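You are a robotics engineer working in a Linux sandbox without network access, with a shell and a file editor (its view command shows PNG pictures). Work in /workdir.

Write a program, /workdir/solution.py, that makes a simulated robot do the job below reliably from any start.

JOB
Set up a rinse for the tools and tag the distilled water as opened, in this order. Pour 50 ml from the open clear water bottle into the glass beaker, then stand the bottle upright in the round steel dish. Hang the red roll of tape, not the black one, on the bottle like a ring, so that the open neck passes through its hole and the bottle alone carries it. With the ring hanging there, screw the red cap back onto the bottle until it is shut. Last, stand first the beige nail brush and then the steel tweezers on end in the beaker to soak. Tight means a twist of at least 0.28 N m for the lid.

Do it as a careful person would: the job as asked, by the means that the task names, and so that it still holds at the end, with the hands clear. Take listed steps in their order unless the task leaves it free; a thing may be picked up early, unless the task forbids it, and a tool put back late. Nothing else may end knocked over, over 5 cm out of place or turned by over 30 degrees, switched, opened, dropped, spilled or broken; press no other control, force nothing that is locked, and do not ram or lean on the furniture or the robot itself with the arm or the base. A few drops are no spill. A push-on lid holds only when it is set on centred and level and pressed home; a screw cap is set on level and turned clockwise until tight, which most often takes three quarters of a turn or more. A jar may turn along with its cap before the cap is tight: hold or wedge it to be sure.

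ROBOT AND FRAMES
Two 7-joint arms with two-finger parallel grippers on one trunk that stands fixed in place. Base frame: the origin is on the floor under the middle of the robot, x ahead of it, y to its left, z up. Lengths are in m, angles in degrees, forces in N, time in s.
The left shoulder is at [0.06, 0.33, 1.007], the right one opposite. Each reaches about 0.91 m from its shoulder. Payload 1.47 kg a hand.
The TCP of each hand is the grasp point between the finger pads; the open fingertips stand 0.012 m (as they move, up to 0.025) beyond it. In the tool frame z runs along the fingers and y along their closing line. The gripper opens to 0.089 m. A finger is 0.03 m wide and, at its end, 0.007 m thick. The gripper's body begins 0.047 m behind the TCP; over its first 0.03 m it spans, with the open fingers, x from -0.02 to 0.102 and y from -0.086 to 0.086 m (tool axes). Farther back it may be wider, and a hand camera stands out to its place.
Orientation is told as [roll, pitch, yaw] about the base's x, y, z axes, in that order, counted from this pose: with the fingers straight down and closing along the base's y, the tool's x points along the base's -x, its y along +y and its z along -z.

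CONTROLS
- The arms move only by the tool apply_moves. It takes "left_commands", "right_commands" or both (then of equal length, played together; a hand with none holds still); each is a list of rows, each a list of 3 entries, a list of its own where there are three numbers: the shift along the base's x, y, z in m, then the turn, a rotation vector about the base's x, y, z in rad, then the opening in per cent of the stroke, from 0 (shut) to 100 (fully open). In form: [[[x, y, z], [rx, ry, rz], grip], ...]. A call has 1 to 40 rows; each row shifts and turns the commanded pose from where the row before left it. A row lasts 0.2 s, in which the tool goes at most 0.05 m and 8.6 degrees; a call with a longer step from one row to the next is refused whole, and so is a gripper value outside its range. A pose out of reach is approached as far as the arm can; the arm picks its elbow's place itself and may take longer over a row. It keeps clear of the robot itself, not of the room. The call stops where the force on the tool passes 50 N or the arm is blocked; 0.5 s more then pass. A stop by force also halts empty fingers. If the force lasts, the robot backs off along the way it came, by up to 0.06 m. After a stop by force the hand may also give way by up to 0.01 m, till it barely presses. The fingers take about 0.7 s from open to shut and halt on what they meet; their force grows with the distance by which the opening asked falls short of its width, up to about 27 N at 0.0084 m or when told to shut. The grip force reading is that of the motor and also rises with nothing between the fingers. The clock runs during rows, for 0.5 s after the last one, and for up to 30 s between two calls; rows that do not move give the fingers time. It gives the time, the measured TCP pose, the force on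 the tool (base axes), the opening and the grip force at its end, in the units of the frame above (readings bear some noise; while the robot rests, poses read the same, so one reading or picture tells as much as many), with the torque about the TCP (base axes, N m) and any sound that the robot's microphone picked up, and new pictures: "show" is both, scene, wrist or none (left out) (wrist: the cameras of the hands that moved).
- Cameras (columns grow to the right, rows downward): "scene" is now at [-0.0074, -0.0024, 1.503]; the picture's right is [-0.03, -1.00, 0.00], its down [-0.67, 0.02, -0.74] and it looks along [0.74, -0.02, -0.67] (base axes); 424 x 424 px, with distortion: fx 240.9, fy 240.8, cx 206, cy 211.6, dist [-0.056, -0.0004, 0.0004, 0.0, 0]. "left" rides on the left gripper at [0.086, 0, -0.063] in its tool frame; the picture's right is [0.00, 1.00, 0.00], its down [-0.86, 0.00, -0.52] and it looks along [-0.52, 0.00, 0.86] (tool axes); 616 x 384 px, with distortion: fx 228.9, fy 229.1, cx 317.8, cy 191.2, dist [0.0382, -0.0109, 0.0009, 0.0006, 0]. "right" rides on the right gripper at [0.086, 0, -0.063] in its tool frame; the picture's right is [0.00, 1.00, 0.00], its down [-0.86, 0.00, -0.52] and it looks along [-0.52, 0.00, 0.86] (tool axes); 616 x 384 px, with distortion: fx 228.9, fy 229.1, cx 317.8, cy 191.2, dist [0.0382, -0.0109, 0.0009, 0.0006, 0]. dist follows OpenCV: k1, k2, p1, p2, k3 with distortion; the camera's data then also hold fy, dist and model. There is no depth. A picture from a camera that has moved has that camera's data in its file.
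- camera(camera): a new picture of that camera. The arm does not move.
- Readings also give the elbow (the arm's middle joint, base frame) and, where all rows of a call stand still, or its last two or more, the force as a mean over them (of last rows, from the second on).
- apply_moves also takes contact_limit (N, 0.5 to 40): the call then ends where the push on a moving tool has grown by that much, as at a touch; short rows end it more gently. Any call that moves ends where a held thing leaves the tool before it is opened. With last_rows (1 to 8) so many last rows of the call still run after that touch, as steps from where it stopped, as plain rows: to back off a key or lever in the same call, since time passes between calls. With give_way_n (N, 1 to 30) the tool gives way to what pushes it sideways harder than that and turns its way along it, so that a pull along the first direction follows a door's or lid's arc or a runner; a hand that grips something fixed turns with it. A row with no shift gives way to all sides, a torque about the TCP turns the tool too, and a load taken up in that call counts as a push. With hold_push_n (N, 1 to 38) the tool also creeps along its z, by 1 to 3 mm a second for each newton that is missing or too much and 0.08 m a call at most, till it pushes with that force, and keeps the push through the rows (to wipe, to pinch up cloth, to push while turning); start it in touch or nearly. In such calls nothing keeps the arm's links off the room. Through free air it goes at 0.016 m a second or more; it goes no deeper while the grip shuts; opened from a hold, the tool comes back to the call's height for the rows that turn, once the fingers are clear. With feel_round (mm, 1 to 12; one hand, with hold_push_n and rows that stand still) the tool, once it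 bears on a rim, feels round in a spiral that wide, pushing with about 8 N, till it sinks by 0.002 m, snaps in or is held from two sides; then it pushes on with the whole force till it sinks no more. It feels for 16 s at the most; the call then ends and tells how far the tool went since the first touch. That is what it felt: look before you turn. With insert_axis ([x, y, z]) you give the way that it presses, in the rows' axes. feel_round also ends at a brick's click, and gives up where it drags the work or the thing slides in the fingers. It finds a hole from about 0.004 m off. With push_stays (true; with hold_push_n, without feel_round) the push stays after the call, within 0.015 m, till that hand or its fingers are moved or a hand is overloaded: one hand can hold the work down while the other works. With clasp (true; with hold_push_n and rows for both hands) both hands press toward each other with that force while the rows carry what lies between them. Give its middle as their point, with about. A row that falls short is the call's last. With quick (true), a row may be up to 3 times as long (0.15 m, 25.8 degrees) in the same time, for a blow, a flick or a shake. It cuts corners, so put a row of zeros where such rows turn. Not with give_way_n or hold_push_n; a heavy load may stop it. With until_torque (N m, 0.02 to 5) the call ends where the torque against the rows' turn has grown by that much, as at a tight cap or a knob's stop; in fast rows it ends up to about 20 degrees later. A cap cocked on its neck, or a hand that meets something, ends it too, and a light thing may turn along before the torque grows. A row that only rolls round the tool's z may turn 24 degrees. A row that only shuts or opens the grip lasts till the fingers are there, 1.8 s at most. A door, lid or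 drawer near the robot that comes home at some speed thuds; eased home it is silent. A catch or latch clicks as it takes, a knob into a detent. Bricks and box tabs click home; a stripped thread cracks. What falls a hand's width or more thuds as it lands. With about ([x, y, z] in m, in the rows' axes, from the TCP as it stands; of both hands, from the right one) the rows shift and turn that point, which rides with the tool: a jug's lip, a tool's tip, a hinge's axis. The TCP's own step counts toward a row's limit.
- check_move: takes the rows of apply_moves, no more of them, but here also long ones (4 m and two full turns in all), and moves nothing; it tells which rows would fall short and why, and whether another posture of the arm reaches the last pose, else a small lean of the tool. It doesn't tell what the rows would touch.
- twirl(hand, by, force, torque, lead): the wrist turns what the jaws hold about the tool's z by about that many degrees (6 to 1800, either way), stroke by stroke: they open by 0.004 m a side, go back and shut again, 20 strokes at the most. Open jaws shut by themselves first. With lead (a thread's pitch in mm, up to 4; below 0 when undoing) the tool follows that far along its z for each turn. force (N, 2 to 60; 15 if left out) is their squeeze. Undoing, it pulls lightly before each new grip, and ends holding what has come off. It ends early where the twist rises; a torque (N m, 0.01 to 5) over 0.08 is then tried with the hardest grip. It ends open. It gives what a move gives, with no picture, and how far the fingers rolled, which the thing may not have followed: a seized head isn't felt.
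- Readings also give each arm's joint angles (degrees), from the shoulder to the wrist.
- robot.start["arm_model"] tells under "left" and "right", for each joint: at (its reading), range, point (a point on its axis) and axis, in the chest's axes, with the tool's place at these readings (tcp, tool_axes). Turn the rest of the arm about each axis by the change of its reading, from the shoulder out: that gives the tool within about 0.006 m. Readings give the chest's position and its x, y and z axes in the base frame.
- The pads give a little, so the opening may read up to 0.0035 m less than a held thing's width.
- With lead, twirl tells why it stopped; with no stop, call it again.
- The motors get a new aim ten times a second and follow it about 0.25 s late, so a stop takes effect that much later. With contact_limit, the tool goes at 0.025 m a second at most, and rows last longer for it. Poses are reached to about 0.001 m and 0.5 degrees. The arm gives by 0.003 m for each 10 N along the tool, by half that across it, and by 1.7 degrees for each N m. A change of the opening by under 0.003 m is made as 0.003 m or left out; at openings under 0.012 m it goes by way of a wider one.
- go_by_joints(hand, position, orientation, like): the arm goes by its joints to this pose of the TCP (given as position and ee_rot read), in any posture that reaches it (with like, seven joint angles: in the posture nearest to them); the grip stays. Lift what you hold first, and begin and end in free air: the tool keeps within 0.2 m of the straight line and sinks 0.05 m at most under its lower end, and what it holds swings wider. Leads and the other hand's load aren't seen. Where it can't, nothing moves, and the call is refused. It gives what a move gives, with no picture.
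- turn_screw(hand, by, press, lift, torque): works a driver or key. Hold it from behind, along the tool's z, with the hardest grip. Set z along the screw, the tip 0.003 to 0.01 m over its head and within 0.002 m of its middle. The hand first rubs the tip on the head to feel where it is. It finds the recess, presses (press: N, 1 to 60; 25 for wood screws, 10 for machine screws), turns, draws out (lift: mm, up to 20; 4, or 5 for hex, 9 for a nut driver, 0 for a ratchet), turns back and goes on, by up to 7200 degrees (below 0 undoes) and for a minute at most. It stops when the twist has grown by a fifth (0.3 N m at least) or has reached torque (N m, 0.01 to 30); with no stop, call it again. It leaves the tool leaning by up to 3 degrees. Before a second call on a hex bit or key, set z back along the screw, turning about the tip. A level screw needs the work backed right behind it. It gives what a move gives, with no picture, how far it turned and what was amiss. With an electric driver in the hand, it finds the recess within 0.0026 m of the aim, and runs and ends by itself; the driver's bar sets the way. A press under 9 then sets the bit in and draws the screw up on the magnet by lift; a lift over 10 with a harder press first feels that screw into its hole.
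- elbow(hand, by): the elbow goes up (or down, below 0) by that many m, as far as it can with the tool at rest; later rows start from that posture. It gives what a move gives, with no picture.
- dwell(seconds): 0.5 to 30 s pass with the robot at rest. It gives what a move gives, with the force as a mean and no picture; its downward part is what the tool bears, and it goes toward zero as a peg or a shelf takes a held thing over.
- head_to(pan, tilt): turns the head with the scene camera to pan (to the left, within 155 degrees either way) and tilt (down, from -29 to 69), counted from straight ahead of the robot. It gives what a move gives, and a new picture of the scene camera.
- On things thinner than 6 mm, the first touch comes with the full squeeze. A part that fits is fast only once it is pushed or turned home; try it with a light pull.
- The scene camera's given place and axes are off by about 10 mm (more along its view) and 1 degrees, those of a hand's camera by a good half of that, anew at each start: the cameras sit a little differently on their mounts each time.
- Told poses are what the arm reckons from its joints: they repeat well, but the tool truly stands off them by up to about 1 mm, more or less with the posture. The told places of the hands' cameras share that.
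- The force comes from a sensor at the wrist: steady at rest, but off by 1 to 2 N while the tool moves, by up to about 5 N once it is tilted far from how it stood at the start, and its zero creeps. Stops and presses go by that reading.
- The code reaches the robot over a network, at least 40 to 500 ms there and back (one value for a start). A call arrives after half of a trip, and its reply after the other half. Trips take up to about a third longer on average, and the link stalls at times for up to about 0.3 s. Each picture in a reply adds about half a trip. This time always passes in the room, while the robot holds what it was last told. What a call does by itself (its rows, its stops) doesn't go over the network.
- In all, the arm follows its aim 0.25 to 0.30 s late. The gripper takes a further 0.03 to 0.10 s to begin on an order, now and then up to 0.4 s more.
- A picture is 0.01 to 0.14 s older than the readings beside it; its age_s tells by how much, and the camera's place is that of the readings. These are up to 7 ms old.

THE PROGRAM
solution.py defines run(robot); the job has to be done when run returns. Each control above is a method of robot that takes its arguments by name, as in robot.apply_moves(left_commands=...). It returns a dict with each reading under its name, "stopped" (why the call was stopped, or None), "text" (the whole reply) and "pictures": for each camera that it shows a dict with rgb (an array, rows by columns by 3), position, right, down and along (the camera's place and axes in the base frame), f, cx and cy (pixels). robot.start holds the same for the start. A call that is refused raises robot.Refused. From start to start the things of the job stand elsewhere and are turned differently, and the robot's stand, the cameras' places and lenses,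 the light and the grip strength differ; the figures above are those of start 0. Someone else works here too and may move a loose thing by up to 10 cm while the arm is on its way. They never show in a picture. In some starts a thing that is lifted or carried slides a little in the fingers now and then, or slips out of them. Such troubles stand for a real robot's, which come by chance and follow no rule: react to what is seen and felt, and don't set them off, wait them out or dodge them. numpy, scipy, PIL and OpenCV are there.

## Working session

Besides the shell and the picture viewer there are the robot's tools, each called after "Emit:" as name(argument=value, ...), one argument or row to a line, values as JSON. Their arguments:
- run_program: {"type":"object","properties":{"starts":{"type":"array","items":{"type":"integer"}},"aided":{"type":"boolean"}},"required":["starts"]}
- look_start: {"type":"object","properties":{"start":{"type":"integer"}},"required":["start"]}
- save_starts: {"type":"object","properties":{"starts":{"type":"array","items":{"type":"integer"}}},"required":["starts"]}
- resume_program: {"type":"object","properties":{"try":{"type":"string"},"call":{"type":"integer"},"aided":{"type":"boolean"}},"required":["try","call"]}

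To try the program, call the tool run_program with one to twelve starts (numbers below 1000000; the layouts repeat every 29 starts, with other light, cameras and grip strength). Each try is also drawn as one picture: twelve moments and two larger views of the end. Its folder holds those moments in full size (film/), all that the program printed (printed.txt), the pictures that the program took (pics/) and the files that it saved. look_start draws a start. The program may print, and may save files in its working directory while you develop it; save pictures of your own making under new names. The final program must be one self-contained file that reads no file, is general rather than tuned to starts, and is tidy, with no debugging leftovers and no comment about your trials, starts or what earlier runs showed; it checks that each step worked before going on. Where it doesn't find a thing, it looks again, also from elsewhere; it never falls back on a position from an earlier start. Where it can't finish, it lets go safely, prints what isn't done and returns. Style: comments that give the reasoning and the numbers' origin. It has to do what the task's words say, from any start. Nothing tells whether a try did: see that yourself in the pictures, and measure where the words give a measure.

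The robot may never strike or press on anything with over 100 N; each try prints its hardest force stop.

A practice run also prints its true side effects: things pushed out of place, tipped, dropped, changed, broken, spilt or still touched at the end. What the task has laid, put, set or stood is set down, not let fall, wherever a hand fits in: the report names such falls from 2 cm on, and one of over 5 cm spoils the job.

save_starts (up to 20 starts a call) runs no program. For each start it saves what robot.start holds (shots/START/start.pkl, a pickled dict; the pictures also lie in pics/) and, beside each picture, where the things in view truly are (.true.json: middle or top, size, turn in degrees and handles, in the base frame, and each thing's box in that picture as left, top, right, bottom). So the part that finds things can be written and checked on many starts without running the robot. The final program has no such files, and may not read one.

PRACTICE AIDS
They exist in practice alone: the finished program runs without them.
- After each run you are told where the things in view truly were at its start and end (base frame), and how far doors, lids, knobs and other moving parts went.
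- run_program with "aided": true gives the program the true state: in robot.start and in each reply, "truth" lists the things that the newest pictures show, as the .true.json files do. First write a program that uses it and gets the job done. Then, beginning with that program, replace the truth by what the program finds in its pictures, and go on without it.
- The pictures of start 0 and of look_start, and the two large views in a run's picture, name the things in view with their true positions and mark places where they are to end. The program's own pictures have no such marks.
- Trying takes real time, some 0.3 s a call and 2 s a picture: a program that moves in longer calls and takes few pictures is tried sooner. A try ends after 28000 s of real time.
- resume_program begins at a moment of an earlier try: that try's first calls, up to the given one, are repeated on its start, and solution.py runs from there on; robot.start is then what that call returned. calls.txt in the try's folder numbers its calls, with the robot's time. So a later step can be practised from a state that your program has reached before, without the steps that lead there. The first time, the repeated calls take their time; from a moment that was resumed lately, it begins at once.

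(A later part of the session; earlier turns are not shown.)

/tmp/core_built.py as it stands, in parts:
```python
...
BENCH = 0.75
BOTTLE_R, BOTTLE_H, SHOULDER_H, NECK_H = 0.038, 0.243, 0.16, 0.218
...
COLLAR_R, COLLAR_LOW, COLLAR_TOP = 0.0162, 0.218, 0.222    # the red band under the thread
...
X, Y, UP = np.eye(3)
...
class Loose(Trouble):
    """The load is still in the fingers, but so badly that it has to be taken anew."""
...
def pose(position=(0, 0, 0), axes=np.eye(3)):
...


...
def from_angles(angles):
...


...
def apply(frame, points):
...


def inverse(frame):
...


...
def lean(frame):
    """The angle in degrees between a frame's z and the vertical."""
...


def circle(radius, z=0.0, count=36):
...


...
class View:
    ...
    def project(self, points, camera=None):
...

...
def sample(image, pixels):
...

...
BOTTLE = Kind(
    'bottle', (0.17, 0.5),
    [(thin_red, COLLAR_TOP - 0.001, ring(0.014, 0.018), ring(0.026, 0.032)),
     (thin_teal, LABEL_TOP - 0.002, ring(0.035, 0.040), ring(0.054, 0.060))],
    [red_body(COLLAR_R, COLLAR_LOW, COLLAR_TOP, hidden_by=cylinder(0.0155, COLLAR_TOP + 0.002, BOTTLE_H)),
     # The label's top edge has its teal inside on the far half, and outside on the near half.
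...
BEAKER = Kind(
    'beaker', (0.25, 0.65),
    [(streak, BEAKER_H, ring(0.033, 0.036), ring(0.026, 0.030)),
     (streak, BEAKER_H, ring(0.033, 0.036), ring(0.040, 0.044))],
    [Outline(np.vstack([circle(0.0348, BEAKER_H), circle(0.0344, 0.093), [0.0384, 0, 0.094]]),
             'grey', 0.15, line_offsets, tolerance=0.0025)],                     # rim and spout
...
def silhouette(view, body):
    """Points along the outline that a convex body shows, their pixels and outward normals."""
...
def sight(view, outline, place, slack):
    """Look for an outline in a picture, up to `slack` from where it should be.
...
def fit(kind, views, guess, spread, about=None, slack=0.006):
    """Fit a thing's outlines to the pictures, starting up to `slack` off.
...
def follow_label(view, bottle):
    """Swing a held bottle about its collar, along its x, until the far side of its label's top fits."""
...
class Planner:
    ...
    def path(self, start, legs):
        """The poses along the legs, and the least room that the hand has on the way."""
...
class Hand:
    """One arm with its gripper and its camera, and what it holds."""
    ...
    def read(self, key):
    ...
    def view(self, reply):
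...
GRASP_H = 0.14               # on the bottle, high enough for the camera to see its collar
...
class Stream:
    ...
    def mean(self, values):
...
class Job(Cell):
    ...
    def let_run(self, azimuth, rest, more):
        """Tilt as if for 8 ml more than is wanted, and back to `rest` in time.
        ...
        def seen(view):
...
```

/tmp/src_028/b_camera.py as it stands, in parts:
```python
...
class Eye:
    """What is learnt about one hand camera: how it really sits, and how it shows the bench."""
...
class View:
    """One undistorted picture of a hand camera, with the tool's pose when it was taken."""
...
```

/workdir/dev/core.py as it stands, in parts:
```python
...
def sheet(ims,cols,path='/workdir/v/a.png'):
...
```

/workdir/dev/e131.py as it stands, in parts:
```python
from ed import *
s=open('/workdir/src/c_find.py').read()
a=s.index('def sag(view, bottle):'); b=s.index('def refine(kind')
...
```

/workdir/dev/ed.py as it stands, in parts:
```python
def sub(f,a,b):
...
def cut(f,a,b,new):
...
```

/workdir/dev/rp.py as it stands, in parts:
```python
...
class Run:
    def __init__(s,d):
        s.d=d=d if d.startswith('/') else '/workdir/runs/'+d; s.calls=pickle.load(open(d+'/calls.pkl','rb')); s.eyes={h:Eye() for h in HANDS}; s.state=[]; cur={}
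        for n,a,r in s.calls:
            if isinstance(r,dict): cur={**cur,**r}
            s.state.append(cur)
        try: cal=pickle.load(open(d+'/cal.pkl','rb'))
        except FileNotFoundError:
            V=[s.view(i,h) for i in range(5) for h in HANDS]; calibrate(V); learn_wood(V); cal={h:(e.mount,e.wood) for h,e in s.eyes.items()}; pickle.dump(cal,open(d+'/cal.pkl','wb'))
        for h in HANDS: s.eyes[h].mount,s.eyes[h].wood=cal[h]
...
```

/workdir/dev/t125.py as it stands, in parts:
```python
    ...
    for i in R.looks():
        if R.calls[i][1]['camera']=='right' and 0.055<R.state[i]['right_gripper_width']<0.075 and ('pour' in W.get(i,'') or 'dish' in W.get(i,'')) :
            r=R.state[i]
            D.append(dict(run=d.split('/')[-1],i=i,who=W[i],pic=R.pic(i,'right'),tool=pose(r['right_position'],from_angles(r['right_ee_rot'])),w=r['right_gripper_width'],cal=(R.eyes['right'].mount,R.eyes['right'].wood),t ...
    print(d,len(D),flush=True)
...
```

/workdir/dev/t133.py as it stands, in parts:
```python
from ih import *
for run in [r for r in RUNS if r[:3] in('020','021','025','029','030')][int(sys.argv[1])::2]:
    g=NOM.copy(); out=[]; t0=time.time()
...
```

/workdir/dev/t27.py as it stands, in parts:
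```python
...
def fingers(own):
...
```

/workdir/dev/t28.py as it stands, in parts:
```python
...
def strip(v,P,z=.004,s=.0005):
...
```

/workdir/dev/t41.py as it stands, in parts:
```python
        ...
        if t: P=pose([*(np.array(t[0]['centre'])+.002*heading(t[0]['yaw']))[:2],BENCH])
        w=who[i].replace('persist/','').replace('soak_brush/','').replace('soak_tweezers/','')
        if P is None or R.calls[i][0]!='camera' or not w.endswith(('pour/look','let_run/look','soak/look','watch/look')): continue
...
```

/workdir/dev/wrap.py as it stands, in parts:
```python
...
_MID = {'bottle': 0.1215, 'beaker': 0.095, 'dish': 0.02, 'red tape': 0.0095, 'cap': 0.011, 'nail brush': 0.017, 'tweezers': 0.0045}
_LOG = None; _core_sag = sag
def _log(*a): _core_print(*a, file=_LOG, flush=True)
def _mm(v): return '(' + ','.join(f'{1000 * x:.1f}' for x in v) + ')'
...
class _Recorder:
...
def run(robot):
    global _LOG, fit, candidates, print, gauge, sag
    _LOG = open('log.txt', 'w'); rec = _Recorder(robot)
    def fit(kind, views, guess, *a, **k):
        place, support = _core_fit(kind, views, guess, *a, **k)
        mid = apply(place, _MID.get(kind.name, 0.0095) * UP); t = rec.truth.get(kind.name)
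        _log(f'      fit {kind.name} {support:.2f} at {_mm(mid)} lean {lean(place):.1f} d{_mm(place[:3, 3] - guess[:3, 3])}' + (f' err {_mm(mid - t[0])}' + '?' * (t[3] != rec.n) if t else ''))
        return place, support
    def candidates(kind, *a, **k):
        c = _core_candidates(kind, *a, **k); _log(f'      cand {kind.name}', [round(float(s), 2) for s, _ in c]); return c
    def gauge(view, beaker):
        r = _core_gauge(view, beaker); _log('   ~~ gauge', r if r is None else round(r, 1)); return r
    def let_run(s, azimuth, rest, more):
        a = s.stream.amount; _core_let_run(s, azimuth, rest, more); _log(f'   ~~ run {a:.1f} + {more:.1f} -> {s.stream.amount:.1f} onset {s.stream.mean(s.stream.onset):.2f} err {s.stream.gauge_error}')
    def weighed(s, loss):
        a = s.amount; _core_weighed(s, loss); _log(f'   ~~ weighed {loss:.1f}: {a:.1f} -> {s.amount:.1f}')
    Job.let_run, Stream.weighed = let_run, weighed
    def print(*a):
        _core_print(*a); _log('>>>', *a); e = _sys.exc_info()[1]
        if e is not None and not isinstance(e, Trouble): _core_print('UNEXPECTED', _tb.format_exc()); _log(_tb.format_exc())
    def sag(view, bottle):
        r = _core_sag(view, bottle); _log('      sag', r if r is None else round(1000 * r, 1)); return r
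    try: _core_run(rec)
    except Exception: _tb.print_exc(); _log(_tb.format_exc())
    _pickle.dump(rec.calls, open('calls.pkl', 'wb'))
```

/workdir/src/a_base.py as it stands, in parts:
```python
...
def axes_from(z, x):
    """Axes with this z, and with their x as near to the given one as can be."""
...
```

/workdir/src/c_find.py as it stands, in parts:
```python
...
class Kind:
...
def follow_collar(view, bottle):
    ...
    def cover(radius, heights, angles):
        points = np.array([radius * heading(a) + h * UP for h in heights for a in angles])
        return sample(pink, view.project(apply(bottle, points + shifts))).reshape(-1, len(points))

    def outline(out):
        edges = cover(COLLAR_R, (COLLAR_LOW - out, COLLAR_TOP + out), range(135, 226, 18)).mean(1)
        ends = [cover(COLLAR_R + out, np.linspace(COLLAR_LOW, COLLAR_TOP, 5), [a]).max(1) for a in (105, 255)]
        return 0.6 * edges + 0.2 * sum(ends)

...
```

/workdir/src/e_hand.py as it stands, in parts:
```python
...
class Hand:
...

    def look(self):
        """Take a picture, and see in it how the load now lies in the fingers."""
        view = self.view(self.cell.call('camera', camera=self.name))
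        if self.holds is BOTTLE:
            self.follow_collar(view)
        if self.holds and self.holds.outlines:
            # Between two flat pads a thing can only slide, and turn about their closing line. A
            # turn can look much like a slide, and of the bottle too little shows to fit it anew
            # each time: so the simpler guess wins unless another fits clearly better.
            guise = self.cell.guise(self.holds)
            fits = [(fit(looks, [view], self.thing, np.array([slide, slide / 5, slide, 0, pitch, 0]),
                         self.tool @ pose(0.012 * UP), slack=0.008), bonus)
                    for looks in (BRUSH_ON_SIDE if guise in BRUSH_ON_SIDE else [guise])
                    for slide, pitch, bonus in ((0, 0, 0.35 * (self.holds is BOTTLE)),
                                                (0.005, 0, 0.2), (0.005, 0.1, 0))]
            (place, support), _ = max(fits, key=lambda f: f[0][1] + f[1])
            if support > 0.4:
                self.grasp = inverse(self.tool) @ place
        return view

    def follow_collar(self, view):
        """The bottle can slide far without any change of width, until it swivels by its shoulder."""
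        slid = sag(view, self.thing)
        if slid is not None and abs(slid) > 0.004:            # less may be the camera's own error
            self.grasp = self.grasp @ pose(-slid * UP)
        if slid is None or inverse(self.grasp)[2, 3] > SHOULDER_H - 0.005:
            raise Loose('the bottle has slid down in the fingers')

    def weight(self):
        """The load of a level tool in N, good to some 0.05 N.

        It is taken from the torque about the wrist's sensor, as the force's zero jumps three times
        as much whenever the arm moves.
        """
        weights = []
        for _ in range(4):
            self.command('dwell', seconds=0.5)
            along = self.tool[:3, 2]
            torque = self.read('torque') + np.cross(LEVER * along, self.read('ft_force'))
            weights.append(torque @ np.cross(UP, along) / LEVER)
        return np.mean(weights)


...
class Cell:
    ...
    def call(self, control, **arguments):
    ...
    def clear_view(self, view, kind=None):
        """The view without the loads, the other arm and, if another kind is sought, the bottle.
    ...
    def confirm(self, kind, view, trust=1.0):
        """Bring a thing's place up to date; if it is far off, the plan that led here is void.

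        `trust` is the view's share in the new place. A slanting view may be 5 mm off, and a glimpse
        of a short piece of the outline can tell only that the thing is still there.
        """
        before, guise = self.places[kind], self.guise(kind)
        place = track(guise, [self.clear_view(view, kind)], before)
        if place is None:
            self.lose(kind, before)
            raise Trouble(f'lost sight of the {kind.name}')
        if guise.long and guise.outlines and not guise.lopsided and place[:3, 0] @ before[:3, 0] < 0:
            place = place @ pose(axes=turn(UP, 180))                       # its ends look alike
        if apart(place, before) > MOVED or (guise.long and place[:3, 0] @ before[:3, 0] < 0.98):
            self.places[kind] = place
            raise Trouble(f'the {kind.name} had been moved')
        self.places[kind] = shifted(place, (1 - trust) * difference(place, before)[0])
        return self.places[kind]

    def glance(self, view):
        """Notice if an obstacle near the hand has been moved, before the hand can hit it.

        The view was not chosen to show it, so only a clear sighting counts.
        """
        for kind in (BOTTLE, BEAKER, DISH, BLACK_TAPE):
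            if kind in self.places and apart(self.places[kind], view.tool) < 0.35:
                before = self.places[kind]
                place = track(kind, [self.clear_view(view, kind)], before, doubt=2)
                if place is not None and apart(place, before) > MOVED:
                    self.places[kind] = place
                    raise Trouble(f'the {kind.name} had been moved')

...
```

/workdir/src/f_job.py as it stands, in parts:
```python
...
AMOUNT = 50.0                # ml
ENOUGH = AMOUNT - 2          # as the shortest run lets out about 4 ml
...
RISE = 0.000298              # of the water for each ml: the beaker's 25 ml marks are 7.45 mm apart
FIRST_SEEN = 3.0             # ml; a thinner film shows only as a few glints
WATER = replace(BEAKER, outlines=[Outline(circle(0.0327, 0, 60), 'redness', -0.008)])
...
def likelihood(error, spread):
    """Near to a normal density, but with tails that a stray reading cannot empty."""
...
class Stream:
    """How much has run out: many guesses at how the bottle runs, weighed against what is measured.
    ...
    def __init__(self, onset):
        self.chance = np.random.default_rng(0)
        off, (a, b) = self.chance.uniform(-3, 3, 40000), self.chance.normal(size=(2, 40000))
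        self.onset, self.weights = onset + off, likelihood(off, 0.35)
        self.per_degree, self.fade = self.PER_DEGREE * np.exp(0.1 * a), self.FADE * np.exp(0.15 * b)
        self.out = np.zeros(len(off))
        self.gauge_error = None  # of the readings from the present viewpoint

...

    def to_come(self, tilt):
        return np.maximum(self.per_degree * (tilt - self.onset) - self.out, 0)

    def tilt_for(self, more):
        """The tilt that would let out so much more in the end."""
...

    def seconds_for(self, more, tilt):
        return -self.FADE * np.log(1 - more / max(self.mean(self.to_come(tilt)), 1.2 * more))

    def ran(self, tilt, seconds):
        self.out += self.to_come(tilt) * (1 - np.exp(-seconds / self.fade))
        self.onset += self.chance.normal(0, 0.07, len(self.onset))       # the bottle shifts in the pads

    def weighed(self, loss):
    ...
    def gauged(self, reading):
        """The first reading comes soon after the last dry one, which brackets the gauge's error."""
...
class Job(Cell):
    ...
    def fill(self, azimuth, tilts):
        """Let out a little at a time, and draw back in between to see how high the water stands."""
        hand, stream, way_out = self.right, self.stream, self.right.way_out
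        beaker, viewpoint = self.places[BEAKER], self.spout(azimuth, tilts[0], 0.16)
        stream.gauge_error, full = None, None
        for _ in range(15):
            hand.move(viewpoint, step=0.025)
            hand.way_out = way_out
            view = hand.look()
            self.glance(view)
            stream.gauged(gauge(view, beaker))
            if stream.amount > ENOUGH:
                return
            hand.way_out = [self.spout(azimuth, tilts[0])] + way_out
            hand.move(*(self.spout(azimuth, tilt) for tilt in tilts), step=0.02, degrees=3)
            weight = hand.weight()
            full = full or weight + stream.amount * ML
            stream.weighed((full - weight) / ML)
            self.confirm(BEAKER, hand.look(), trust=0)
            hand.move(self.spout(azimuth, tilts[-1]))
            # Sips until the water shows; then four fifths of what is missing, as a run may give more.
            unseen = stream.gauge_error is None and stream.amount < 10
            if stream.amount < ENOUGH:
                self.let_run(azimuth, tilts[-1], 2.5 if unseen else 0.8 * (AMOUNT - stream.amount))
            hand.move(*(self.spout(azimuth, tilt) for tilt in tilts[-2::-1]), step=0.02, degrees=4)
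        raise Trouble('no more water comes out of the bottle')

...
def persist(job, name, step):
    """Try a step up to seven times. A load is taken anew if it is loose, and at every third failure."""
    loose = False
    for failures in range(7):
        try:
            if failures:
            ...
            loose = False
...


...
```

```bash
cd /workdir/dev; export OMP_NUM_THREADS=1 OPENBLAS_NUM_THREADS=1; cat > e132.py <<'E'
from ed import *
sub('c_find.py','''        return sample(pink, view.project(apply(bottle, points + shifts))).reshape(-1, len(points))
''','''        pixels = np.maximum(view.project(apply(bottle, points + shifts)), 0)     # it may leave the picture
        return sample(pink, pixels).reshape(-1, len(points))
''')
sub('c_find.py','''        ends = [cover(COLLAR_R + out, np.linspace(COLLAR_LOW, COLLAR_TOP, 5), [a]).max(1) for a in (105, 255)]
''','''        ends = [cover(COLLAR_R + out, np.linspace(COLLAR_LOW, COLLAR_TOP, 5), [side]).max(1)
                for side in (105, 255)]
''')
E
PYTHONPATH=. python3 e132.py; sed -i "s/if r\[:3\] in('020','021','025','029','030')\]/if r[-3:] in('343','309','325','336','334','324','260') or r[:3] in ('023','024')]/" t133.py; time (python3 t133.py 0 > /tmp/o0 & python3 t133.py 1 > /tmp/o1; wait); sort /tmp/o0 /tmp/o1;  grep -v "fit \|cand\|dwell\|check_move\|weight\|can_reach" ../runs/030_start336/log.txt | sed 's/persist\///; s/ F\[.*//' | cut -c1-110 | sed -n 22,90p
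```

```text
021260 -3,-4,[0] -4,-4 -5,-1 -5,0 -3,-8,[0] -4,-9,[0] 0.5s
02310 1,1,[0] 0,0 0,0 0,0 0,-1 0,0 0,-1 0,0 0,0 0,0 0.5s
02311 1,1,[1] 0,1 0,1 0,1 0,1 -1,1 0,1 0,2 -1,2 0,1 0.5s
0233 0,2,[0] 0,2 0,1 0,1 0,1 0,1 0,1 0,1 0,1 0,1 0.5s
0235 -3,1,[-1] -5,1 -5,0 -5,0 -5,0 -5,0 -6,-3 -6,-7 -5,-13 -5,-14 0.5s
0236 -1,0,[0] 0,2 -1,2 -1,-4 -1,-5 -1,-4 -1,-4 -1,-4 -2,-4 -2,-4 0.5s
0237 1,2,[1] -2,2 -2,2 -2,2 -3,2 -2,1 -2,2 -2,2 -3,2 -2,2 0.5s
0238 0,2,[1] 0,0 -1,1 0,1 -1,2 0,2 0,1 0,2 0,2 0,1 0.5s
0239 1,1,[0] 1,0 0,2 1,1 0,2 1,1 1,1 1,1 1,1 1,1 0.4s
02412 1,0,[0] 1,0 1,-1 1,-1 1,-1 1,-1 1,0 0,0 0,1 0,1 0,1 1,0 1,-1 1,-1 1,-1 0,0 0,0 0,0 0,0 1,0 1,0 1,0 1,0 0.5s
02413 1,0,[0] 2,0 1,1 2,1 2,1 1,1 1,2 2,1 2,1 2,1 2,1 2,0 2,0 2,1 2,0 2,0 2,0 2,0 2,0 2,-1 2,-1 2,0 2,-1 0.4s
02414 0,4,[1] -1,2 -2,4 -1,3 -1,3 -1,3 -1,3 -1,3 -1,3 -1,3 -1,3 -1,3 -2,3 -1,3 -1,3 -1,3 -1,3 -2,4 -2,4 -1,3 -1,3 -1,3 -1,4 0.5s
02415 -1,3,[0] -3,4 -4,3 -3,3 -4,3 -3,3 -4,3 -4,1 -4,1 -4,0 -4,1 -4,1 -4,1 -7,-3 -7,-3 -7,-3 -7,-3 -6,-8 -6,-8 -7,-8 -7,-7 -6,-7 -7,-7 0.5s
027309 -1,2,[0] -1,2,[0] -2,2,[0] 0.6s
029260 -36,-1,[-10] 1,5,[1] -1,0 -1,0 -1,0 -1,0 -1,0 -1,-1 -1,0 -1,0 -2,1 -1,-3 -2,0 -1,-2 0,-2,[-1] 0,-2,[-1] 0.5s
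029324 -1,1,[0] -3,2 -3,2 -4,2 -3,2 -7,-2 -7,-2 -7,-1 -7,-8 -8,-12 -7,-13 -8,-13 -7,-12 -4,-11,[-1] -4,-11,[0] 0.5s
029325 -24,-11,[-6] -27,-13 -25,-14 -25,-14 -26,-14 -26,-14 -26,-14 -26,-15 -26,-14 -26,-14 -26,-14 -25,-15 -25,-14 -25,-15 -26,-13 -25,-14 -26,-13 -32,-9 -26,-13 -25,-14 -27,-13 -26,-13 -26,-13 -26,-13 -26,-13 -26,-13 -26,-13 -26,-13 -26,-13 -26,-13 0.5s
030325 -2,-4,[0] -1,-10 -1,-11 -1,-10 -1,-10 -2,-9 -1,-10 -2,-9 -1,-10 -2,-9 -1,-10 -2,-10,[-1] -2,-10,[-1] 0.5s
030334 1,1,[1] 1,-2 1,-3 0,-2 1,-2 0,-3 1,-2 1,1 1,-1 0,-2 1,-2 1,-1,[0] -2,-5,[0] 0.4s
030336 -2,1,[-1] -1,-3 -2,-3 -2,-2 -2,-2 -2,-2 -1,-3 -2,-2 -1,-3 -3,-8 -2,-15 -2,-15 -2,-15 -3,-15 -2,-15 -2,-16,[-5] 0,-17,[-5] 0.5s
030343 2,0,[1] 2,2 2,2 2,-1 -2,-11 -2,-10 -2,-11 2,1,[1] 2,3 3,-3,[0] 3,-1 2,-1,[0] 2,1 2,1 1,-1 -1,-8 -2,-8 -2,-9 -2,-10 -2,-10 2,0,[1] 2,2 2,2 2,1 2,2 1,0 2,2 2,0,[0] 2,1,[1] 0.5s
31 0.0 pour/fill/look right
      sag 0.0
   ~~ gauge None
32 60.9 pour/fill/move r (638.1,-78.4,879.9) x^89.2 w72.0
   ~~ weighed 0.0: 0.0 -> 0.0
37 0.0 pour/fill/look right
      sag 0.0
38 67.2 pour/fill/move r (637.0,-78.9,879.6) x^89.2 w72.0
39 68.5 pour/fill/let_run/let_run/move r (637.9,-78.8,884.4) x^92.6 w72.0
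40 69.8 pour/fill/let_run/let_run/move r (636.9,-77.6,880.6) x^89.4 w72.0
   ~~ run 0.0 + 2.5 -> 2.8 onset 92.06 err None
41 72.2 pour/fill/move r (639.6,-80.6,884.2) x^70.2 w72.0
42 74.5 pour/fill/move r (557.5,-221.4,948.4) x^70.0 w72.0
43 0.0 pour/fill/look right
      sag 0.0
   ~~ gauge None
44 79.8 pour/fill/move r (637.8,-77.7,879.9) x^89.0 w72.0
   ~~ weighed 1.1: 1.7 -> 1.6
49 0.0 pour/fill/look right
      sag 0.0
50 86.1 pour/fill/move r (637.5,-78.2,880.1) x^89.4 w72.0
51 87.5 pour/fill/let_run/let_run/move r (637.8,-79.0,885.0) x^92.6 w72.0
52 90.4 pour/fill/let_run/let_run/move r (637.9,-78.0,880.1) x^89.1 w72.0
   ~~ run 1.6 + 2.5 -> 4.1 onset 92.26 err None
53 92.7 pour/fill/move r (638.7,-80.1,883.7) x^70.3 w72.0
54 95.0 pour/fill/move r (558.2,-221.0,948.7) x^70.2 w72.0
55 0.0 pour/fill/look right
      sag 0.0
   ~~ gauge -2.4
56 100.3 pour/fill/move r (637.9,-78.3,880.6) x^89.1 w72.0
   ~~ weighed 10.1: 4.3 -> 4.3
61 0.0 pour/fill/look right
      sag 0.0
62 106.6 pour/fill/move r (636.8,-78.0,880.1) x^89.3 w72.0
63 108.0 pour/fill/let_run/let_run/move r (639.0,-80.5,886.9) x^93.7 w72.0
64 116.7 pour/fill/let_run/let_run/move r (638.9,-80.5,886.8) x^93.7 w72.0
65 118.8 pour/fill/let_run/let_run/move r (637.3,-78.1,880.5) x^89.6 w72.0
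   ~~ run 4.3 + 36.6 -> 35.3 onset 92.19 err -6.656473541784655
66 121.1 pour/fill/move r (638.6,-79.1,883.5) x^69.9 w72.0
67 123.7 pour/fill/move r (558.2,-222.1,948.0) x^70.0 w72.0
68 0.0 pour/fill/look right
      sag -0.5
   ~~ gauge 37.5
69 128.9 pour/fill/move r (638.0,-78.2,879.7) x^89.3 w70.5
   ~~ weighed 45.6: 44.2 -> 44.2
74 0.0 pour/fill/look right
      sag 3.5
75 135.2 pour/fill/move r (641.3,-76.2,879.8) x^89.3 w70.5
76 136.5 pour/fill/let_run/let_run/move r (643.4,-77.6,886.9) x^93.9 w70.5
77 139.2 pour/fill/let_run/let_run/move r (641.8,-76.0,880.5) x^89.1 w70.5
   ~~ run 44.2 + 4.6 -> 48.8 onset 92.03 err -6.656473541784655
78 141.6 pour/fill/move r (643.2,-77.4,884.8) x^70.2 w69.6
79 144.1 pour/fill/move r (557.8,-221.8,948.9) x^70.3 w69.6
80 0.0 pour/fill/look right
      sag 4.5
   ~~ gauge 38.2
81 149.5 pour/fill/move r (647.2,-66.5,880.6) x^89.0 w69.6
   ~~ weighed 50.3: 44.9 -> 44.9
86 0.0 pour/fill/look right
      sag -0.5
87 155.8 pour/fill/move r (646.9,-67.9,880.0) x^89.5 w69.6
88 157.2 pour/fill/let_run/let_run/move r (647.8,-67.7,887.8) x^93.8 w69.6
89 165.9 pour/fill/let_run/let_run/move r (647.8,-67.8,887.6) x^93.8 w69.6
90 168.0 pour/fill/let_run/let_run/move r (646.9,-66.8,880.5) x^89.3 w69.6
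   ~~ run 44.9 + 4.1 -> 48.7 onset 92.11 err -6.656473541784655
91 170.4 pour/fill/move r (647.9,-68.3,884.0) x^70.0 w69.6
92 172.9 pour/fill/move r (557.9,-221.4,948.5) x^70.1 w69.6
93 0.0 pour/fill/look right
      sag -0.5
real	1m29.119s
user	2m25.338s
sys	0m10.539s
```

```bash
cd /workdir/dev; export OMP_NUM_THREADS=1 OPENBLAS_NUM_THREADS=1; cat > e133.py <<'E'
from ed import *
cut('e_hand.py','    def look(self):','    def weight(self):','''    def look(self):
        """Take a picture, and see in it how the load now lies in the fingers.

        Between two flat pads a thing can only slide, and turn about their closing line.
        """
        view = self.view(self.cell.call('camera', camera=self.name))
        if self.holds is BOTTLE:
            self.follow_bottle(view)
        elif self.holds and self.holds.outlines:
            # A turn can look much like a slide, so the slide wins unless the turn fits clearly better.
            guise = self.cell.guise(self.holds)
            fits = [(fit(looks, [view], self.thing, np.array([slide, slide / 5, slide, 0, pitch, 0]),
                         self.tool @ pose(0.012 * UP), slack=0.008), bonus)
                    for looks in (BRUSH_ON_SIDE if guise in BRUSH_ON_SIDE else [guise])
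                    for slide, pitch, bonus in ((0, 0, 0), (0.005, 0, 0.2), (0.005, 0.1, 0))]
            (place, support), _ = max(fits, key=lambda f: f[0][1] + f[1])
            if support > 0.4:
                self.grasp = inverse(self.tool) @ place
        return view

    def follow_bottle(self, view):
        """It can slide far without any change of width, until it swivels by its shoulder."""
        place = follow_collar(view, self.thing)
        if lean(place) < 20:                      # when it is tilted, the water hides the label's edge
            place = follow_label(view, place)
        self.grasp = inverse(self.tool) @ place
        self.grasp[1, 3] = 0                      # the pads keep it centred between them
        if inverse(self.grasp)[2, 3] > SHOULDER_H - 0.005:
            raise Loose('the bottle has slid down in the fingers')

''')
E
PYTHONPATH=. python3 e133.py
cat > t134.py <<'E'
import glob,re,numpy as np
rows=[]
for f in sorted(glob.glob('/workdir/runs/02[59]_*/log.txt')+glob.glob('/workdir/runs/030_*/log.txt')):
    out=[]; g=None; tilts=[]; t0=None; w=None
    for l in open(f):
        m=re.search(r'^\d+ ([\d.]+) .*let_run.* x\^([\d.]+) w([\d.]+)',l)
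        if m: tilts.append((float(m[1]),float(m[2]))); w=float(m[3])
        m=re.search(r'~~ run ([\d.-]+) \+ ([\d.]+) -> ([\d.]+)',l)
        if m: out.append(f'| {tilts[0][1]}'+(f'/{tilts[1][1]}' if len(tilts)>2 else '')+f' {tilts[-1][0]-tilts[0][0]:.1f}s p{float(m[3])-float(m[1]):.0f}'); tilts=[]
        m=re.search(r'~~ gauge (\S+)',l)
        if m and out:
            r=None if m[1]=='None' else float(m[1])
            out.append('-' if r is None else f'G{r:.0f}' if g is None else f'd{r-g:.0f}'); g=r if r is not None else g
        if l.startswith('>>>') and 'pour' in l: out.append('['+l.strip()[-14:]+']'); g=None
    print(f.split('/')[-2][9:],' '.join(out))
E
python3 t134.py
```

```text
300 | 92.4 1.4s p3 - | 92.6 1.4s p3 G4 | 94.0 6.5s p36 d39 | 93.8 3.0s p4 d4 | 94.0 1.4s p3 d4 [> poured 53 ml]
301 | 91.9 2.7s p3 - | 92.6 1.6s p4 G-1 | 93.3/93.3 11.5s p30 d34 | 93.5/90.1 10.2s p9 d8 | 93.9 1.7s p4 d5 [> poured 51 ml]
302 | 92.6 1.5s p3 - | 93.0 1.6s p4 G12 | 93.8/92.9 10.4s p34 d32 | 94.1 3.8s p8 d6 | 93.8/93.7 11.2s p1 d4 [> poured 51 ml]
303 | 92.2 1.4s p4 - | 92.5 1.4s p3 G3 | 93.3/93.6 11.1s p31 d42 | 93.3 2.4s p2 d2 [> poured 50 ml]
260 [of the fingers] [had been moved] - | 92.5 1.2s p3 - | 92.5 1.6s p2 G7 | 93.8 7.0s p35 d34 | 94.0 2.8s p8 d8 | 94.1 1.2s p3 d3 [> poured 51 ml]
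323 | 92.5 1.3s p4 - | 92.3 2.3s p2 G8 | 93.2/93.2 11.1s p29 d29 | 93.8 3.8s p11 d9 | 93.7 3.2s p4 d3 [> poured 48 ml]
324 | 92.2 1.6s p3 - | 92.2 7.0s p2 G5 | 93.9 6.4s p36 d39 | 93.5/93.4 11.0s p4 d2 | 93.6 4.7s p2 d4 [> poured 52 ml]
325 | 91.8 2.1s p2 - | 92.0 2.7s p2 - | 92.2 2.5s p3 - | 92.7 1.2s p3 - | 92.9 1.2s p3 - | 92.9 1.8s p2 - | 93.0 2.7s p2 - | 93.5 1.3s p4 - | 94.7 5.2s p31 G34 | 94.5 8.3s p11 d4 | 95.1 3.0s p8 d3 | 95.0 4.2s p6 d-2 | 95.0/95.0 10.9s p4 d-2 | 95.5 4.7s p9 d0 | 95.9 3.7s p9 [ of the bottle] G43 | 96.0 1.8s p3 d-1 | 96.2 2.5s p4 [of the fingers] [ottle anywhere] [ottle anywhere] [ottle anywhere] [ottle anywhere] [ of the bottle] [ in the beaker]
326 | 91.9 2.4s p2 - | 92.0 6.2s p2 G6 | 93.5 7.5s p35 d36 | 93.5 3.9s p6 d5 | 93.7 1.2s p2 d3 [> poured 49 ml]
327 | 92.0 2.2s p3 G3 | 93.1/93.1 10.9s p37 d41 | 93.2 2.9s p4 d2 | 93.5 1.3s p3 d3 [> poured 51 ml]
328 | 92.1 2.7s p2 - | 92.5 1.3s p3 G-1 | 93.7 8.7s p37 d35 | 93.7/93.6 10.8s p9 d9 | 94.0 1.3s p2 d4 [> poured 52 ml]
329 | 92.1 3.4s p3 - | 92.7 1.6s p4 G8 | 93.7 8.5s p35 d31 | 94.2 3.0s p10 d9 | 94.3 1.6s p4 d4 [> poured 52 ml]
330 | 92.6 1.3s p4 - | 92.7 1.3s p3 G9 | 93.1/93.7 10.8s p22 d39 | 93.2 1.9s p3 d1 | 93.1 4.5s p2 d1 [> poured 48 ml]
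331 | 92.4 1.3s p5 - | 92.4 1.4s p2 G-4 | 93.8 7.6s p36 d39 | 93.9 2.2s p5 d5 | 94.1 1.2s p3 d4 [> poured 52 ml]
332 | 92.5 1.3s p3 - | 92.9 1.4s p4 G3 | 93.9/93.9 10.3s p36 d46 [> poured 51 ml]
333 | 92.1 1.6s p3 - | 92.1 3.4s p3 G4 | 93.3/93.3 11.0s p34 d30 | 93.6/90.1 9.7s p12 d11 | 93.9 1.5s p3 d2 [> poured 49 ml]
325 | 92.8 1.3s p4 - | 93.0 1.2s p3 G12 | 93.7/93.7 10.7s p33 d37 | 94.0 1.4s p3 d3 [> poured 49 ml]
334 | 92.8 1.3s p4 - | 93.0 1.3s p4 G12 | 93.6/93.6 10.6s p32 d33 | 94.0 2.1s p6 d6 [> poured 49 ml]
335 | 92.1 3.6s p2 G5 | 93.3/93.3 10.9s p36 d34 | 93.9 2.4s p8 d8 | 93.9 1.4s p3 d3 [> poured 50 ml]
336 | 92.6 1.3s p3 - | 92.6 2.9s p2 G-2 | 93.7/93.7 10.8s p31 d40 | 93.9 2.7s p5 d1 | 93.8/93.8 10.8s p4 d3 | 93.8/94.3 10.9s p1 d11 [> poured 59 ml]
337 | 92.0 2.1s p3 G-4 | 93.2/93.2 11.5s p38 d43 | 93.6 1.7s p5 d4 [> poured 50 ml]
338 | 92.2 1.3s p3 - | 92.3 2.1s p2 G4 | 93.7 7.3s p36 d36 | 93.8 2.8s p6 d5 | 94.0 1.2s p3 d3 [> poured 50 ml]
339 | 92.0 3.8s p2 - | 92.2 7.5s p2 - | 92.6 1.6s p2 G5 | 93.6/93.6 10.7s p34 d34 | 93.6/93.6 10.7s p5 d5 | 94.1 1.7s p4 d3 [> poured 48 ml]
340 | 92.2 1.9s p3 - | 92.4 2.3s p2 - | 92.7 1.7s p3 G6 | 93.8/93.8 10.4s p36 d40 | 94.0 1.7s p3 d2 | 94.1 1.3s p3 d4 [> poured 51 ml]
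341 | 92.1 1.2s p3 - | 92.5 1.3s p3 G4 | 93.4/93.5 10.7s p35 d38 | 93.8 2.0s p6 d8 [> poured 50 ml]
342 | 92.2 1.6s p2 G5 | 93.1/93.1 10.6s p35 d33 | 93.7 2.7s p9 d7 | 93.6 2.4s p4 d5 [> poured 50 ml]
343 [ of the beaker] - [in the fingers] [in the fingers] [in the fingers] - | 92.6 1.5s p3 - [ of the beaker] - [ of the beaker] - | 92.7 1.3s p2 G7 | 93.7/93.7 10.5s p36 d49 [> poured 54 ml]
344 | 91.9 1.6s p3 - | 92.1 2.3s p2 - | 92.4 1.7s p3 G2 | 93.8 7.0s p36 d37 | 93.9 2.6s p7 d5 | 94.1 1.4s p4 d3 [> poured 50 ml]
```

```bash
cd /workdir/dev; cat > t135.py <<'E'
import glob,re,numpy as np
P=[]
for f in sorted(glob.glob('/workdir/runs/02[59]_*/log.txt')+glob.glob('/workdir/runs/030_*/log.txt')):
    out=[]; tilts=[]
    for l in open(f):
        m=re.search(r'^\d+ ([\d.]+) .*let_run.* x\^([\d.]+) w([\d.]+)',l)
        if m: tilts.append((float(m[1]),float(m[2])))
        m=re.search(r'~~ run ([\d.-]+) \+ ([\d.]+) -> ([\d.]+) onset ([\d.]+)',l)
        if m: out.append(tilts[0][1]-float(m[4])-(float(m[1])+float(m[2])+8)/30); tilts=[]
    P+=list(zip(out,out[1:])); print(f.split('/')[-2][9:],np.round(out,2))
P=np.array(P); print(P.mean(0),P.std(0),np.corrcoef(P.T)[0,1])
E
python3 t135.py | tail -14
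```

```text
333 [-0.07 -0.22 -0.12 -0.08  0.14]
325 [0.4  0.23 0.02 0.18]
334 [0.7  0.74 0.34 0.53]
335 [-0.32 -0.06  0.29  0.23]
336 [ 0.19 -0.06 -0.12 -0.02 -0.21 -0.24]
337 [-0.36 -0.31 -0.1 ]
338 [-0.03 -0.2   0.12 -0.02  0.1 ]
339 [-0.27 -0.28  0.03 -0.05 -0.27  0.21]
340 [-0.11 -0.13 -0.04  0.   -0.02  0.04]
341 [ 0.05  0.12 -0.08  0.12]
342 [-0.12 -0.14  0.21  0.05]
343 [0.3  0.12 0.08]
344 [-0.12 -0.24 -0.11  0.14  0.01  0.14]
[0.02469565 0.0346087 ] [0.23664764 0.22434298] 0.4244855801256466
```

```bash
cd /workdir/dev; export OMP_NUM_THREADS=1 OPENBLAS_NUM_THREADS=1; grep -n "^def line_offsets" -A32 ../src/b_camera.py | cut -d- -f2-; cat > t136.py <<'E'
from rp import *
import re
# all glimpses: the look after the weighing
G=[]
for d in sorted(glob.glob('/workdir/runs/02[59]_*')+glob.glob('/workdir/runs/030_*')):
    if not os.path.exists(d+'/calls.pkl'): continue
    R=Run(d); L=open(d+'/log.txt').read().split('\n'); n=0; place=None
    for j,l in enumerate(L):
        if '~~ weighed' in l and n<2:
            i=int(L[j+1].split()[0]); sup=[]; k=j+2
            while L[k].startswith(' '):
                m=re.search(r'fit beaker ([\d.]+) at \((.*?),(.*?),.*d\((.*?),(.*?),',L[k])
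                if m: sup.append([float(x) for x in m.groups()])
                k+=1
            if not sup: continue
            s=sup[0]; place=pose([(s[1]-s[3])/1000,(s[2]-s[4])/1000,BENCH]); r=R.state[i]; n+=1
            pic=R.pic(i,'right'); pic['rgb']=cv2.imencode('.png',pic['rgb'])[1]
            G.append(dict(run=d.split('/')[-1],i=i,pic=pic,tool=pose(r['right_position'],from_angles(r['right_ee_rot'])),w=r['right_gripper_width'],cal=(R.eyes['right'].mount,R.eyes['right'].wood),place=place,sup=max(x[0] for x in sup[:13])))
pickle.dump(G,open('/tmp/glimpse.pkl','wb'))
print([(g['run'][9:],g['sup']) for g in G])
def V(x):
    e=Eye(); e.mount,e.wood=x['cal']; return View(dict(x['pic'],rgb=cv2.imdecode(x['pic']['rgb'],1)),e,x['tool'],x['w'])
out=[]; seen=set()
for g in sorted(G,key=lambda g:g['sup']):
    if g['run'] in seen or len(out)>=12: continue
    seen.add(g['run']); v=V(g); im=v.rgb.copy()
    for q in np.clip(silhouette(v,apply(g['place'],BEAKER.body))[1],-999,1999): cv2.circle(im,tuple((q*16).astype(int)),24,(0,255,0),-1,cv2.LINE_AA,4)
    im=im[:230,330:].copy(); cv2.putText(im,f"{g['run'][9:]} {g['sup']}",(4,220),0,.6,(255,255,0),2); out.append(im)
sheet(out,6)
E
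python3 t136.py
```

```text
127:def line_offsets(image, pixels, normals, reach, scale):
    """How far along each normal a dark line of 2 mm lies (in px), and by what share it is darker."""
    steps = np.arange(-reach - 0.5, reach + 0.6, 0.5)
    half = 0.001 * scale[:, None]

    def profile(aside):
        return sample(image, pixels[:, None] + (steps + aside)[..., None] * normals[:, None])

    middle = (profile(-0.6 * half) + profile(0 * half) + profile(0.6 * half)) / 3
    beside = np.array([profile(side * (1.3 * half + 2.5)) for side in (1, -1)])
    darker = (beside.min(0) + beside.mean(0) - 2 * middle) / (beside.sum(0) + 0.1)
    # The lens spreads a line over some 3 px, so a thinner one looks paler than it is.
    return peak_offsets(darker * np.clip(1.5 / half, 1, 2.5), steps, reach)


def peak_offsets(response, steps, reach):
    """The best local peak of each row, nearer ones preferred, to a fraction of a step."""
    before, middle, after = response[:, :-2], response[:, 1:-1], response[:, 2:]
    peaks = np.where((middle >= before) & (middle > after), middle, 0)
    best = np.argmax(peaks * (1 - 0.5 * (steps[1:-1] / reach) ** 2), 1)
    rows = np.arange(len(best))
    a, b, c = before[rows, best], middle[rows, best], after[rows, best]
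    fraction = np.clip(0.5 * (a - c) / np.minimum(a - 2 * b + c, -1e-9), -0.5, 0.5)
    return steps[1:-1][best] + fraction * (steps[1] - steps[0]), peaks[rows, best]


def gauss_newton(residuals, x, spread):
    """One least-squares step. Both the residuals and x / spread count as unit normal errors."""
    r = residuals(x)
    slopes = np.stack([(residuals(x + 0.01 * d) - r) / 0.01 for d in np.diag(spread)], 1)
    return x - spread * np.linalg.solve(slopes.T @ slopes + np.eye(len(x)),
                                        slopes.T @ r + x / spread)

[('300', 0.91), ('300', 0.92), ('301', 0.9), ('301', 0.91), ('302', 1.0), ('302', 1.0), ('303', 1.0), ('303', 1.0), ('260', 1.0), ('260', 1.0), ('323', 1.0), ('323', 1.0), ('324', 0.96), ('324', 0.86), ('325', 1.0), ('325', 1.0), ('326', 1.0), ('326', 1.0), ('327', 0.95), ('327', 0.9), ('328', 1.0), ('328', 1.0), ('329', 0.85), ('329', 0.85), ('330', 1.0), ('330', 1.0), ('331', 0.95), ('331', 0.95), ('332', 1.0), ('332', 1.0), ('333', 0.84), ('333', 0.83), ('325', 1.0), ('325', 1.0), ('334', 0.97), ('334', 1.0), ('335', 0.85), ('335', 0.77), ('336', 0.8), ('336', 0.78), ('337', 1.0), ('337', 1.0), ('338', 1.0), ('338', 1.0), ('339', 1.0), ('339', 1.0), ('340', 1.0), ('340', 1.0), ('341', 1.0), ('341', 1.0), ('342', 1.0), ('342', 1.0), ('343', 0.38), ('343', 0.46), ('344', 0.94), ('344', 0.94)]
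```

View /workdir/v/a.png

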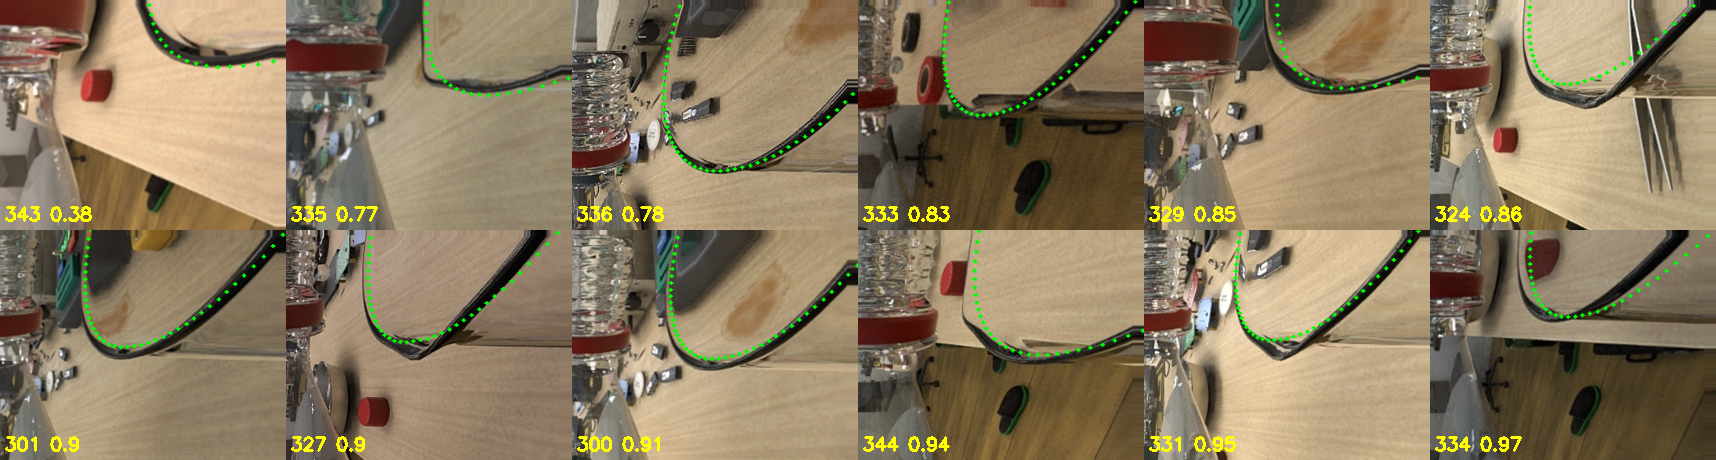

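```bash
cd /workdir/dev; export OMP_NUM_THREADS=1 OPENBLAS_NUM_THREADS=1; cat > e134.py <<'E'
from ed import *
sub('e_hand.py','''        self.grasp = inverse(self.tool) @ place
        self.grasp[1, 3] = 0                      # the pads keep it centred between them
''','''        axis, foot = (inverse(self.tool) @ place)[:3, 2:].T * [1, 0, 1]  # the pads keep it in their plane
        self.grasp = pose(foot, axes_from(axis, UP))
''')
sub('e_hand.py','''        `trust` is the view's share in the new place. A slanting view may be 5 mm off, and a glimpse
        of a short piece of the outline can tell only that the thing is still there.
''','''        `trust` is the view's share in the new place, as a slanting view may be 5 mm off.
''')
sub('e_hand.py','''    def glance(self, view):''','''    def glimpse(self, kind, view):
        """A piece of a thing's outline tells only that it is still there, and a very short one nothing."""
        seen = sight(self.clear_view(view, kind), kind.outlines[0], self.places[kind], 0)
        if seen and seen[-1][1] >= seen[-1][2]:
            self.confirm(kind, view, trust=0)

    def glance(self, view):''')
sub('f_job.py','''FIRST_SEEN = 3.0 ''','''SIP, DRAUGHT = 2.5, 28.0     # the least and the most that one run is to let out; it may give half as much more
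FIRST_SEEN = 3.0 ''')
sub('f_job.py','''likelihood(off, 0.35)''','''likelihood(off, 0.25)''')
sub('f_job.py','''    def to_come(self, tilt):''','''    def begin(self):
        """Each new grasp has its own slant in the pads, and each new viewpoint its own error."""
        self.onset += self.chance.normal(0, 0.25, len(self.onset))
        self.gauge_error = None

    def to_come(self, tilt):''')
sub('f_job.py','''    def seconds_for(self, more, tilt):
        return -self.FADE * np.log(1 - more / max(self.mean(self.to_come(tilt)), 1.2 * more))
''','''    def seconds_for(self, more, tilt):
        """A tilt that falls short is not made up for by time, as the wrist may yet creep on."""
        return -self.FADE * np.log(1 - more / max(self.mean(self.to_come(tilt)), 1.1 * more + 5))
''')
sub('f_job.py','''        self.onset += self.chance.normal(0, 0.07, len(self.onset))       # the bottle shifts in the pads
''','''        self.onset += 0.06 * self.chance.standard_t(3, len(self.onset))  # the bottle shifts in the pads
''')
sub('f_job.py','''        stream.gauge_error, full = None, None
        for _ in range(15):''','''        stream.begin()
        full = None
        for runs in range(15):''')
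sub('f_job.py','''            self.confirm(BEAKER, hand.look(), trust=0)
''','''            self.glimpse(BEAKER, hand.look())
''')
sub('f_job.py','''            unseen = stream.gauge_error is None and stream.amount < 10
            if stream.amount < ENOUGH:
                self.let_run(azimuth, tilts[-1], 2.5 if unseen else 0.8 * (AMOUNT - stream.amount))
''','''            unsure = runs == 0 or (stream.gauge_error is None and stream.amount < 10)
            if stream.amount < ENOUGH:
                self.let_run(azimuth, tilts[-1],
                             min(SIP if unsure else DRAUGHT, 0.8 * (AMOUNT - stream.amount)))
''')
sub('f_job.py','''up to seven times''','''up to nine times''')
sub('f_job.py','''for failures in range(7)''','''for failures in range(9)''')
E
PYTHONPATH=. python3 e134.py; grep -n "^def axes_from" -A8 ../src/a_base.py
cat > t137.py <<'E'
from core import *
OLD=len(sys.argv)>1 and sys.argv[1]=='old'
def trial(seed):
    r=np.random.default_rng(seed); onset=92+r.normal(0,.35); k=30*np.exp(r.normal(0,.1)); tau=5.6*np.exp(r.normal(0,.12)); out=0; slippy=r.random()<.4
    s=Stream(92.0); bias=r.normal(0,4); first=r.uniform(2,5); wb=0; n=0; shift=0; gaugefail=r.random()<0.05
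    for attempt in range(5):
        s.begin(); full=None; redo=False
        for runs in range(15):
            s.gauged(None if out<first or gaugefail or r.random()<0.04 else out+bias+r.normal(0,.9))
            if s.amount>ENOUGH: return out,n,slippy,gaugefail
            if slippy and r.random()<.25: d=r.uniform(0.1,0.4); shift+=d; wb+=10*d
            if slippy and r.random()<.06: shift=r.normal(0,.15); bias+=r.normal(0,2); wb=0; break
            w=-(out+wb+r.normal(0,3.5)); full=w+s.amount if full is None else full; s.weighed(full-w)
            unsure=runs==0 or (s.gauge_error is None and s.amount<10)
            if s.amount<ENOUGH:
                more=min(SIP if unsure else (99 if OLD else DRAUGHT),0.8*(AMOUNT-s.amount))
                aim=s.tilt_for(more+8); tilt=aim+r.normal(0,.17)
                sec=-5.6*np.log(1-more/max(s.mean(s.to_come(tilt)),1.2*more)) if OLD else s.seconds_for(more,tilt)
                sec=1.3+max(round((sec-1.3)/.2),0)*.2+r.normal(0,.1)
                true=tilt+r.normal(0,.08)+(r.uniform(0,.4) if sec>4 and r.random()<.2 else 0)
                out+=max(k*(true-onset-shift)-out,0)*(1-np.exp(-sec/tau)); s.ran(tilt,sec); n+=1
    return out,n,slippy,gaugefail
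R=np.array([trial(i) for i in range(400)])
for name,m in (('calm',(R[:,2]==0)&(R[:,3]==0)),('slippy',(R[:,2]==1)&(R[:,3]==0)),('no gauge',R[:,3]==1)):
    print(name,m.sum(),np.percentile(R[m,0],[0,2,10,50,90,98,100]).round(1),'runs',R[m,1].mean().round(1),R[m,1].max())
E
(python3 t137.py > /tmp/o0 & python3 t137.py old > /tmp/o1; wait); cat /tmp/o0 /tmp/o1
```

```text
85:def axes_from(z, x):
86-    """Axes with this z, and with their x as near to the given one as can be."""
87-    z = unit(z)
88-    x = unit(x - z * (x @ z))
89-    return np.column_stack([x, np.cross(z, x), z])
90-
91-
92-def from_angles(angles):
93-    return Rotation.from_euler('xyz', angles, degrees=True).as_matrix() @ FINGERS_DOWN
calm 210 [43.1 45.  46.5 49.8 53.  56.4 57.9] runs 5.4 10.0
slippy 166 [40.5 43.4 45.8 49.2 52.6 55.  56.5] runs 6.3 14.0
no gauge 24 [30.1 31.8 42.5 49.8 55.5 58.9 60.4] runs 7.2 16.0
calm 210 [41.4 44.1 46.1 49.7 53.9 57.2 61.7] runs 4.7 9.0
slippy 166 [40.  43.8 45.7 49.2 53.1 55.6 66.3] runs 5.7 13.0
no gauge 24 [26.9 30.1 40.6 48.1 58.  60.  61.2] runs 6.7 11.0
```

```bash
cd /workdir/dev; export OMP_NUM_THREADS=1 OPENBLAS_NUM_THREADS=1; python3 - <<'E'
s=open('wrap.py').read()
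s=s.replace("_LOG = None; _core_sag = sag","_LOG = None; _core_follow = Hand.follow_bottle").replace(", gauge, sag\n",", gauge\n")
a=s.index("    def sag(view"); b=s.index("    try: _core_run")
s=s[:a]+'''    def follow_bottle(s, view):
        try: _core_follow(s, view)
        finally: _log('      held', _mm(apply(s.grasp, GRASP_H * UP)), f'{np.degrees(np.arctan2(s.grasp[2, 2], s.grasp[0, 2])):.1f}')
    Hand.follow_bottle = follow_bottle
'''+s[b:]
# only the best of the beaker's thirteen fits is logged
s=s.replace("        _log(f'      fit {kind.name}","        if kind is not BEAKER or a[0][5] == 0: _log(f'      fit {kind.name}")
open('wrap.py','w').write(s)
E
grep -n "sag\|follow_collar" fake.py sm.sh smoke.py ../src/*.py; cat sm.sh; cat smoke.py; awk 'length>108{print FILENAME": "FNR": "length}' ../src/*.py
```

```text
fake.py:106:    def fsag(view,place):
fake.py:111:    C.sag=fsag
../src/a_base.py:40:    """A step did not work; the message says how."""
../src/c_find.py:375:def follow_collar(view, bottle):
../src/e_hand.py:154:        place = follow_collar(view, self.thing)
# compact summary of a fake batch: counts of notes, and the first trouble of each failure
W=3000 sh all.sh > /tmp/all.txt; echo "laid: $(grep -o "'laid [a-z ]*'" /tmp/all.txt | sort | uniq -c | tr -s ' \n' ' ')  noway-but-done: $(grep "'done'\]" /tmp/all.txt | grep -c 'no free')"; grep -v "'done'\]" /tmp/all.txt | sed -E "s/ cpu.*\] \[/ /" | python3 -c "
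import sys,re
for l in sys.stdin: print('   FAIL',l.split()[0],list(dict.fromkeys(re.findall(r': ([^\x27]*)',l)))[:4])"
# replays a run's replies to solution.py for as long as it asks for the same controls
from rp import *
import importlib.util,tempfile
R=Run(sys.argv[1]); os.chdir(tempfile.mkdtemp()); spec=importlib.util.spec_from_file_location('sol','/workdir/solution.py'); sol=importlib.util.module_from_spec(spec); sys.modules['sol']=sol; spec.loader.exec_module(sol)
class End(BaseException): pass
class Rob:
    class Refused(Exception): pass
    def __init__(s): s.i=0; s.start=s.rep(0)
    def rep(s,i):
        r=dict(R.calls[i][2])
        if r.get('pictures'): r['pictures']={h:R.pic(i,h) for h in r['pictures'] if h in HANDS}
        return r
    def __getattr__(s,n):
        def f(**a):
            s.i+=1
            if s.i>=len(R.calls) or R.calls[s.i][0]!=n: raise End(f'diverged at {s.i}/{len(R.calls)}: {n}')
            if isinstance(R.calls[s.i][2],str): raise s.Refused(R.calls[s.i][2])
            return s.rep(s.i)
        return f
try: sol.run(Rob())
except End as e: print(e)
../src/f_job.py: 9: 111
```

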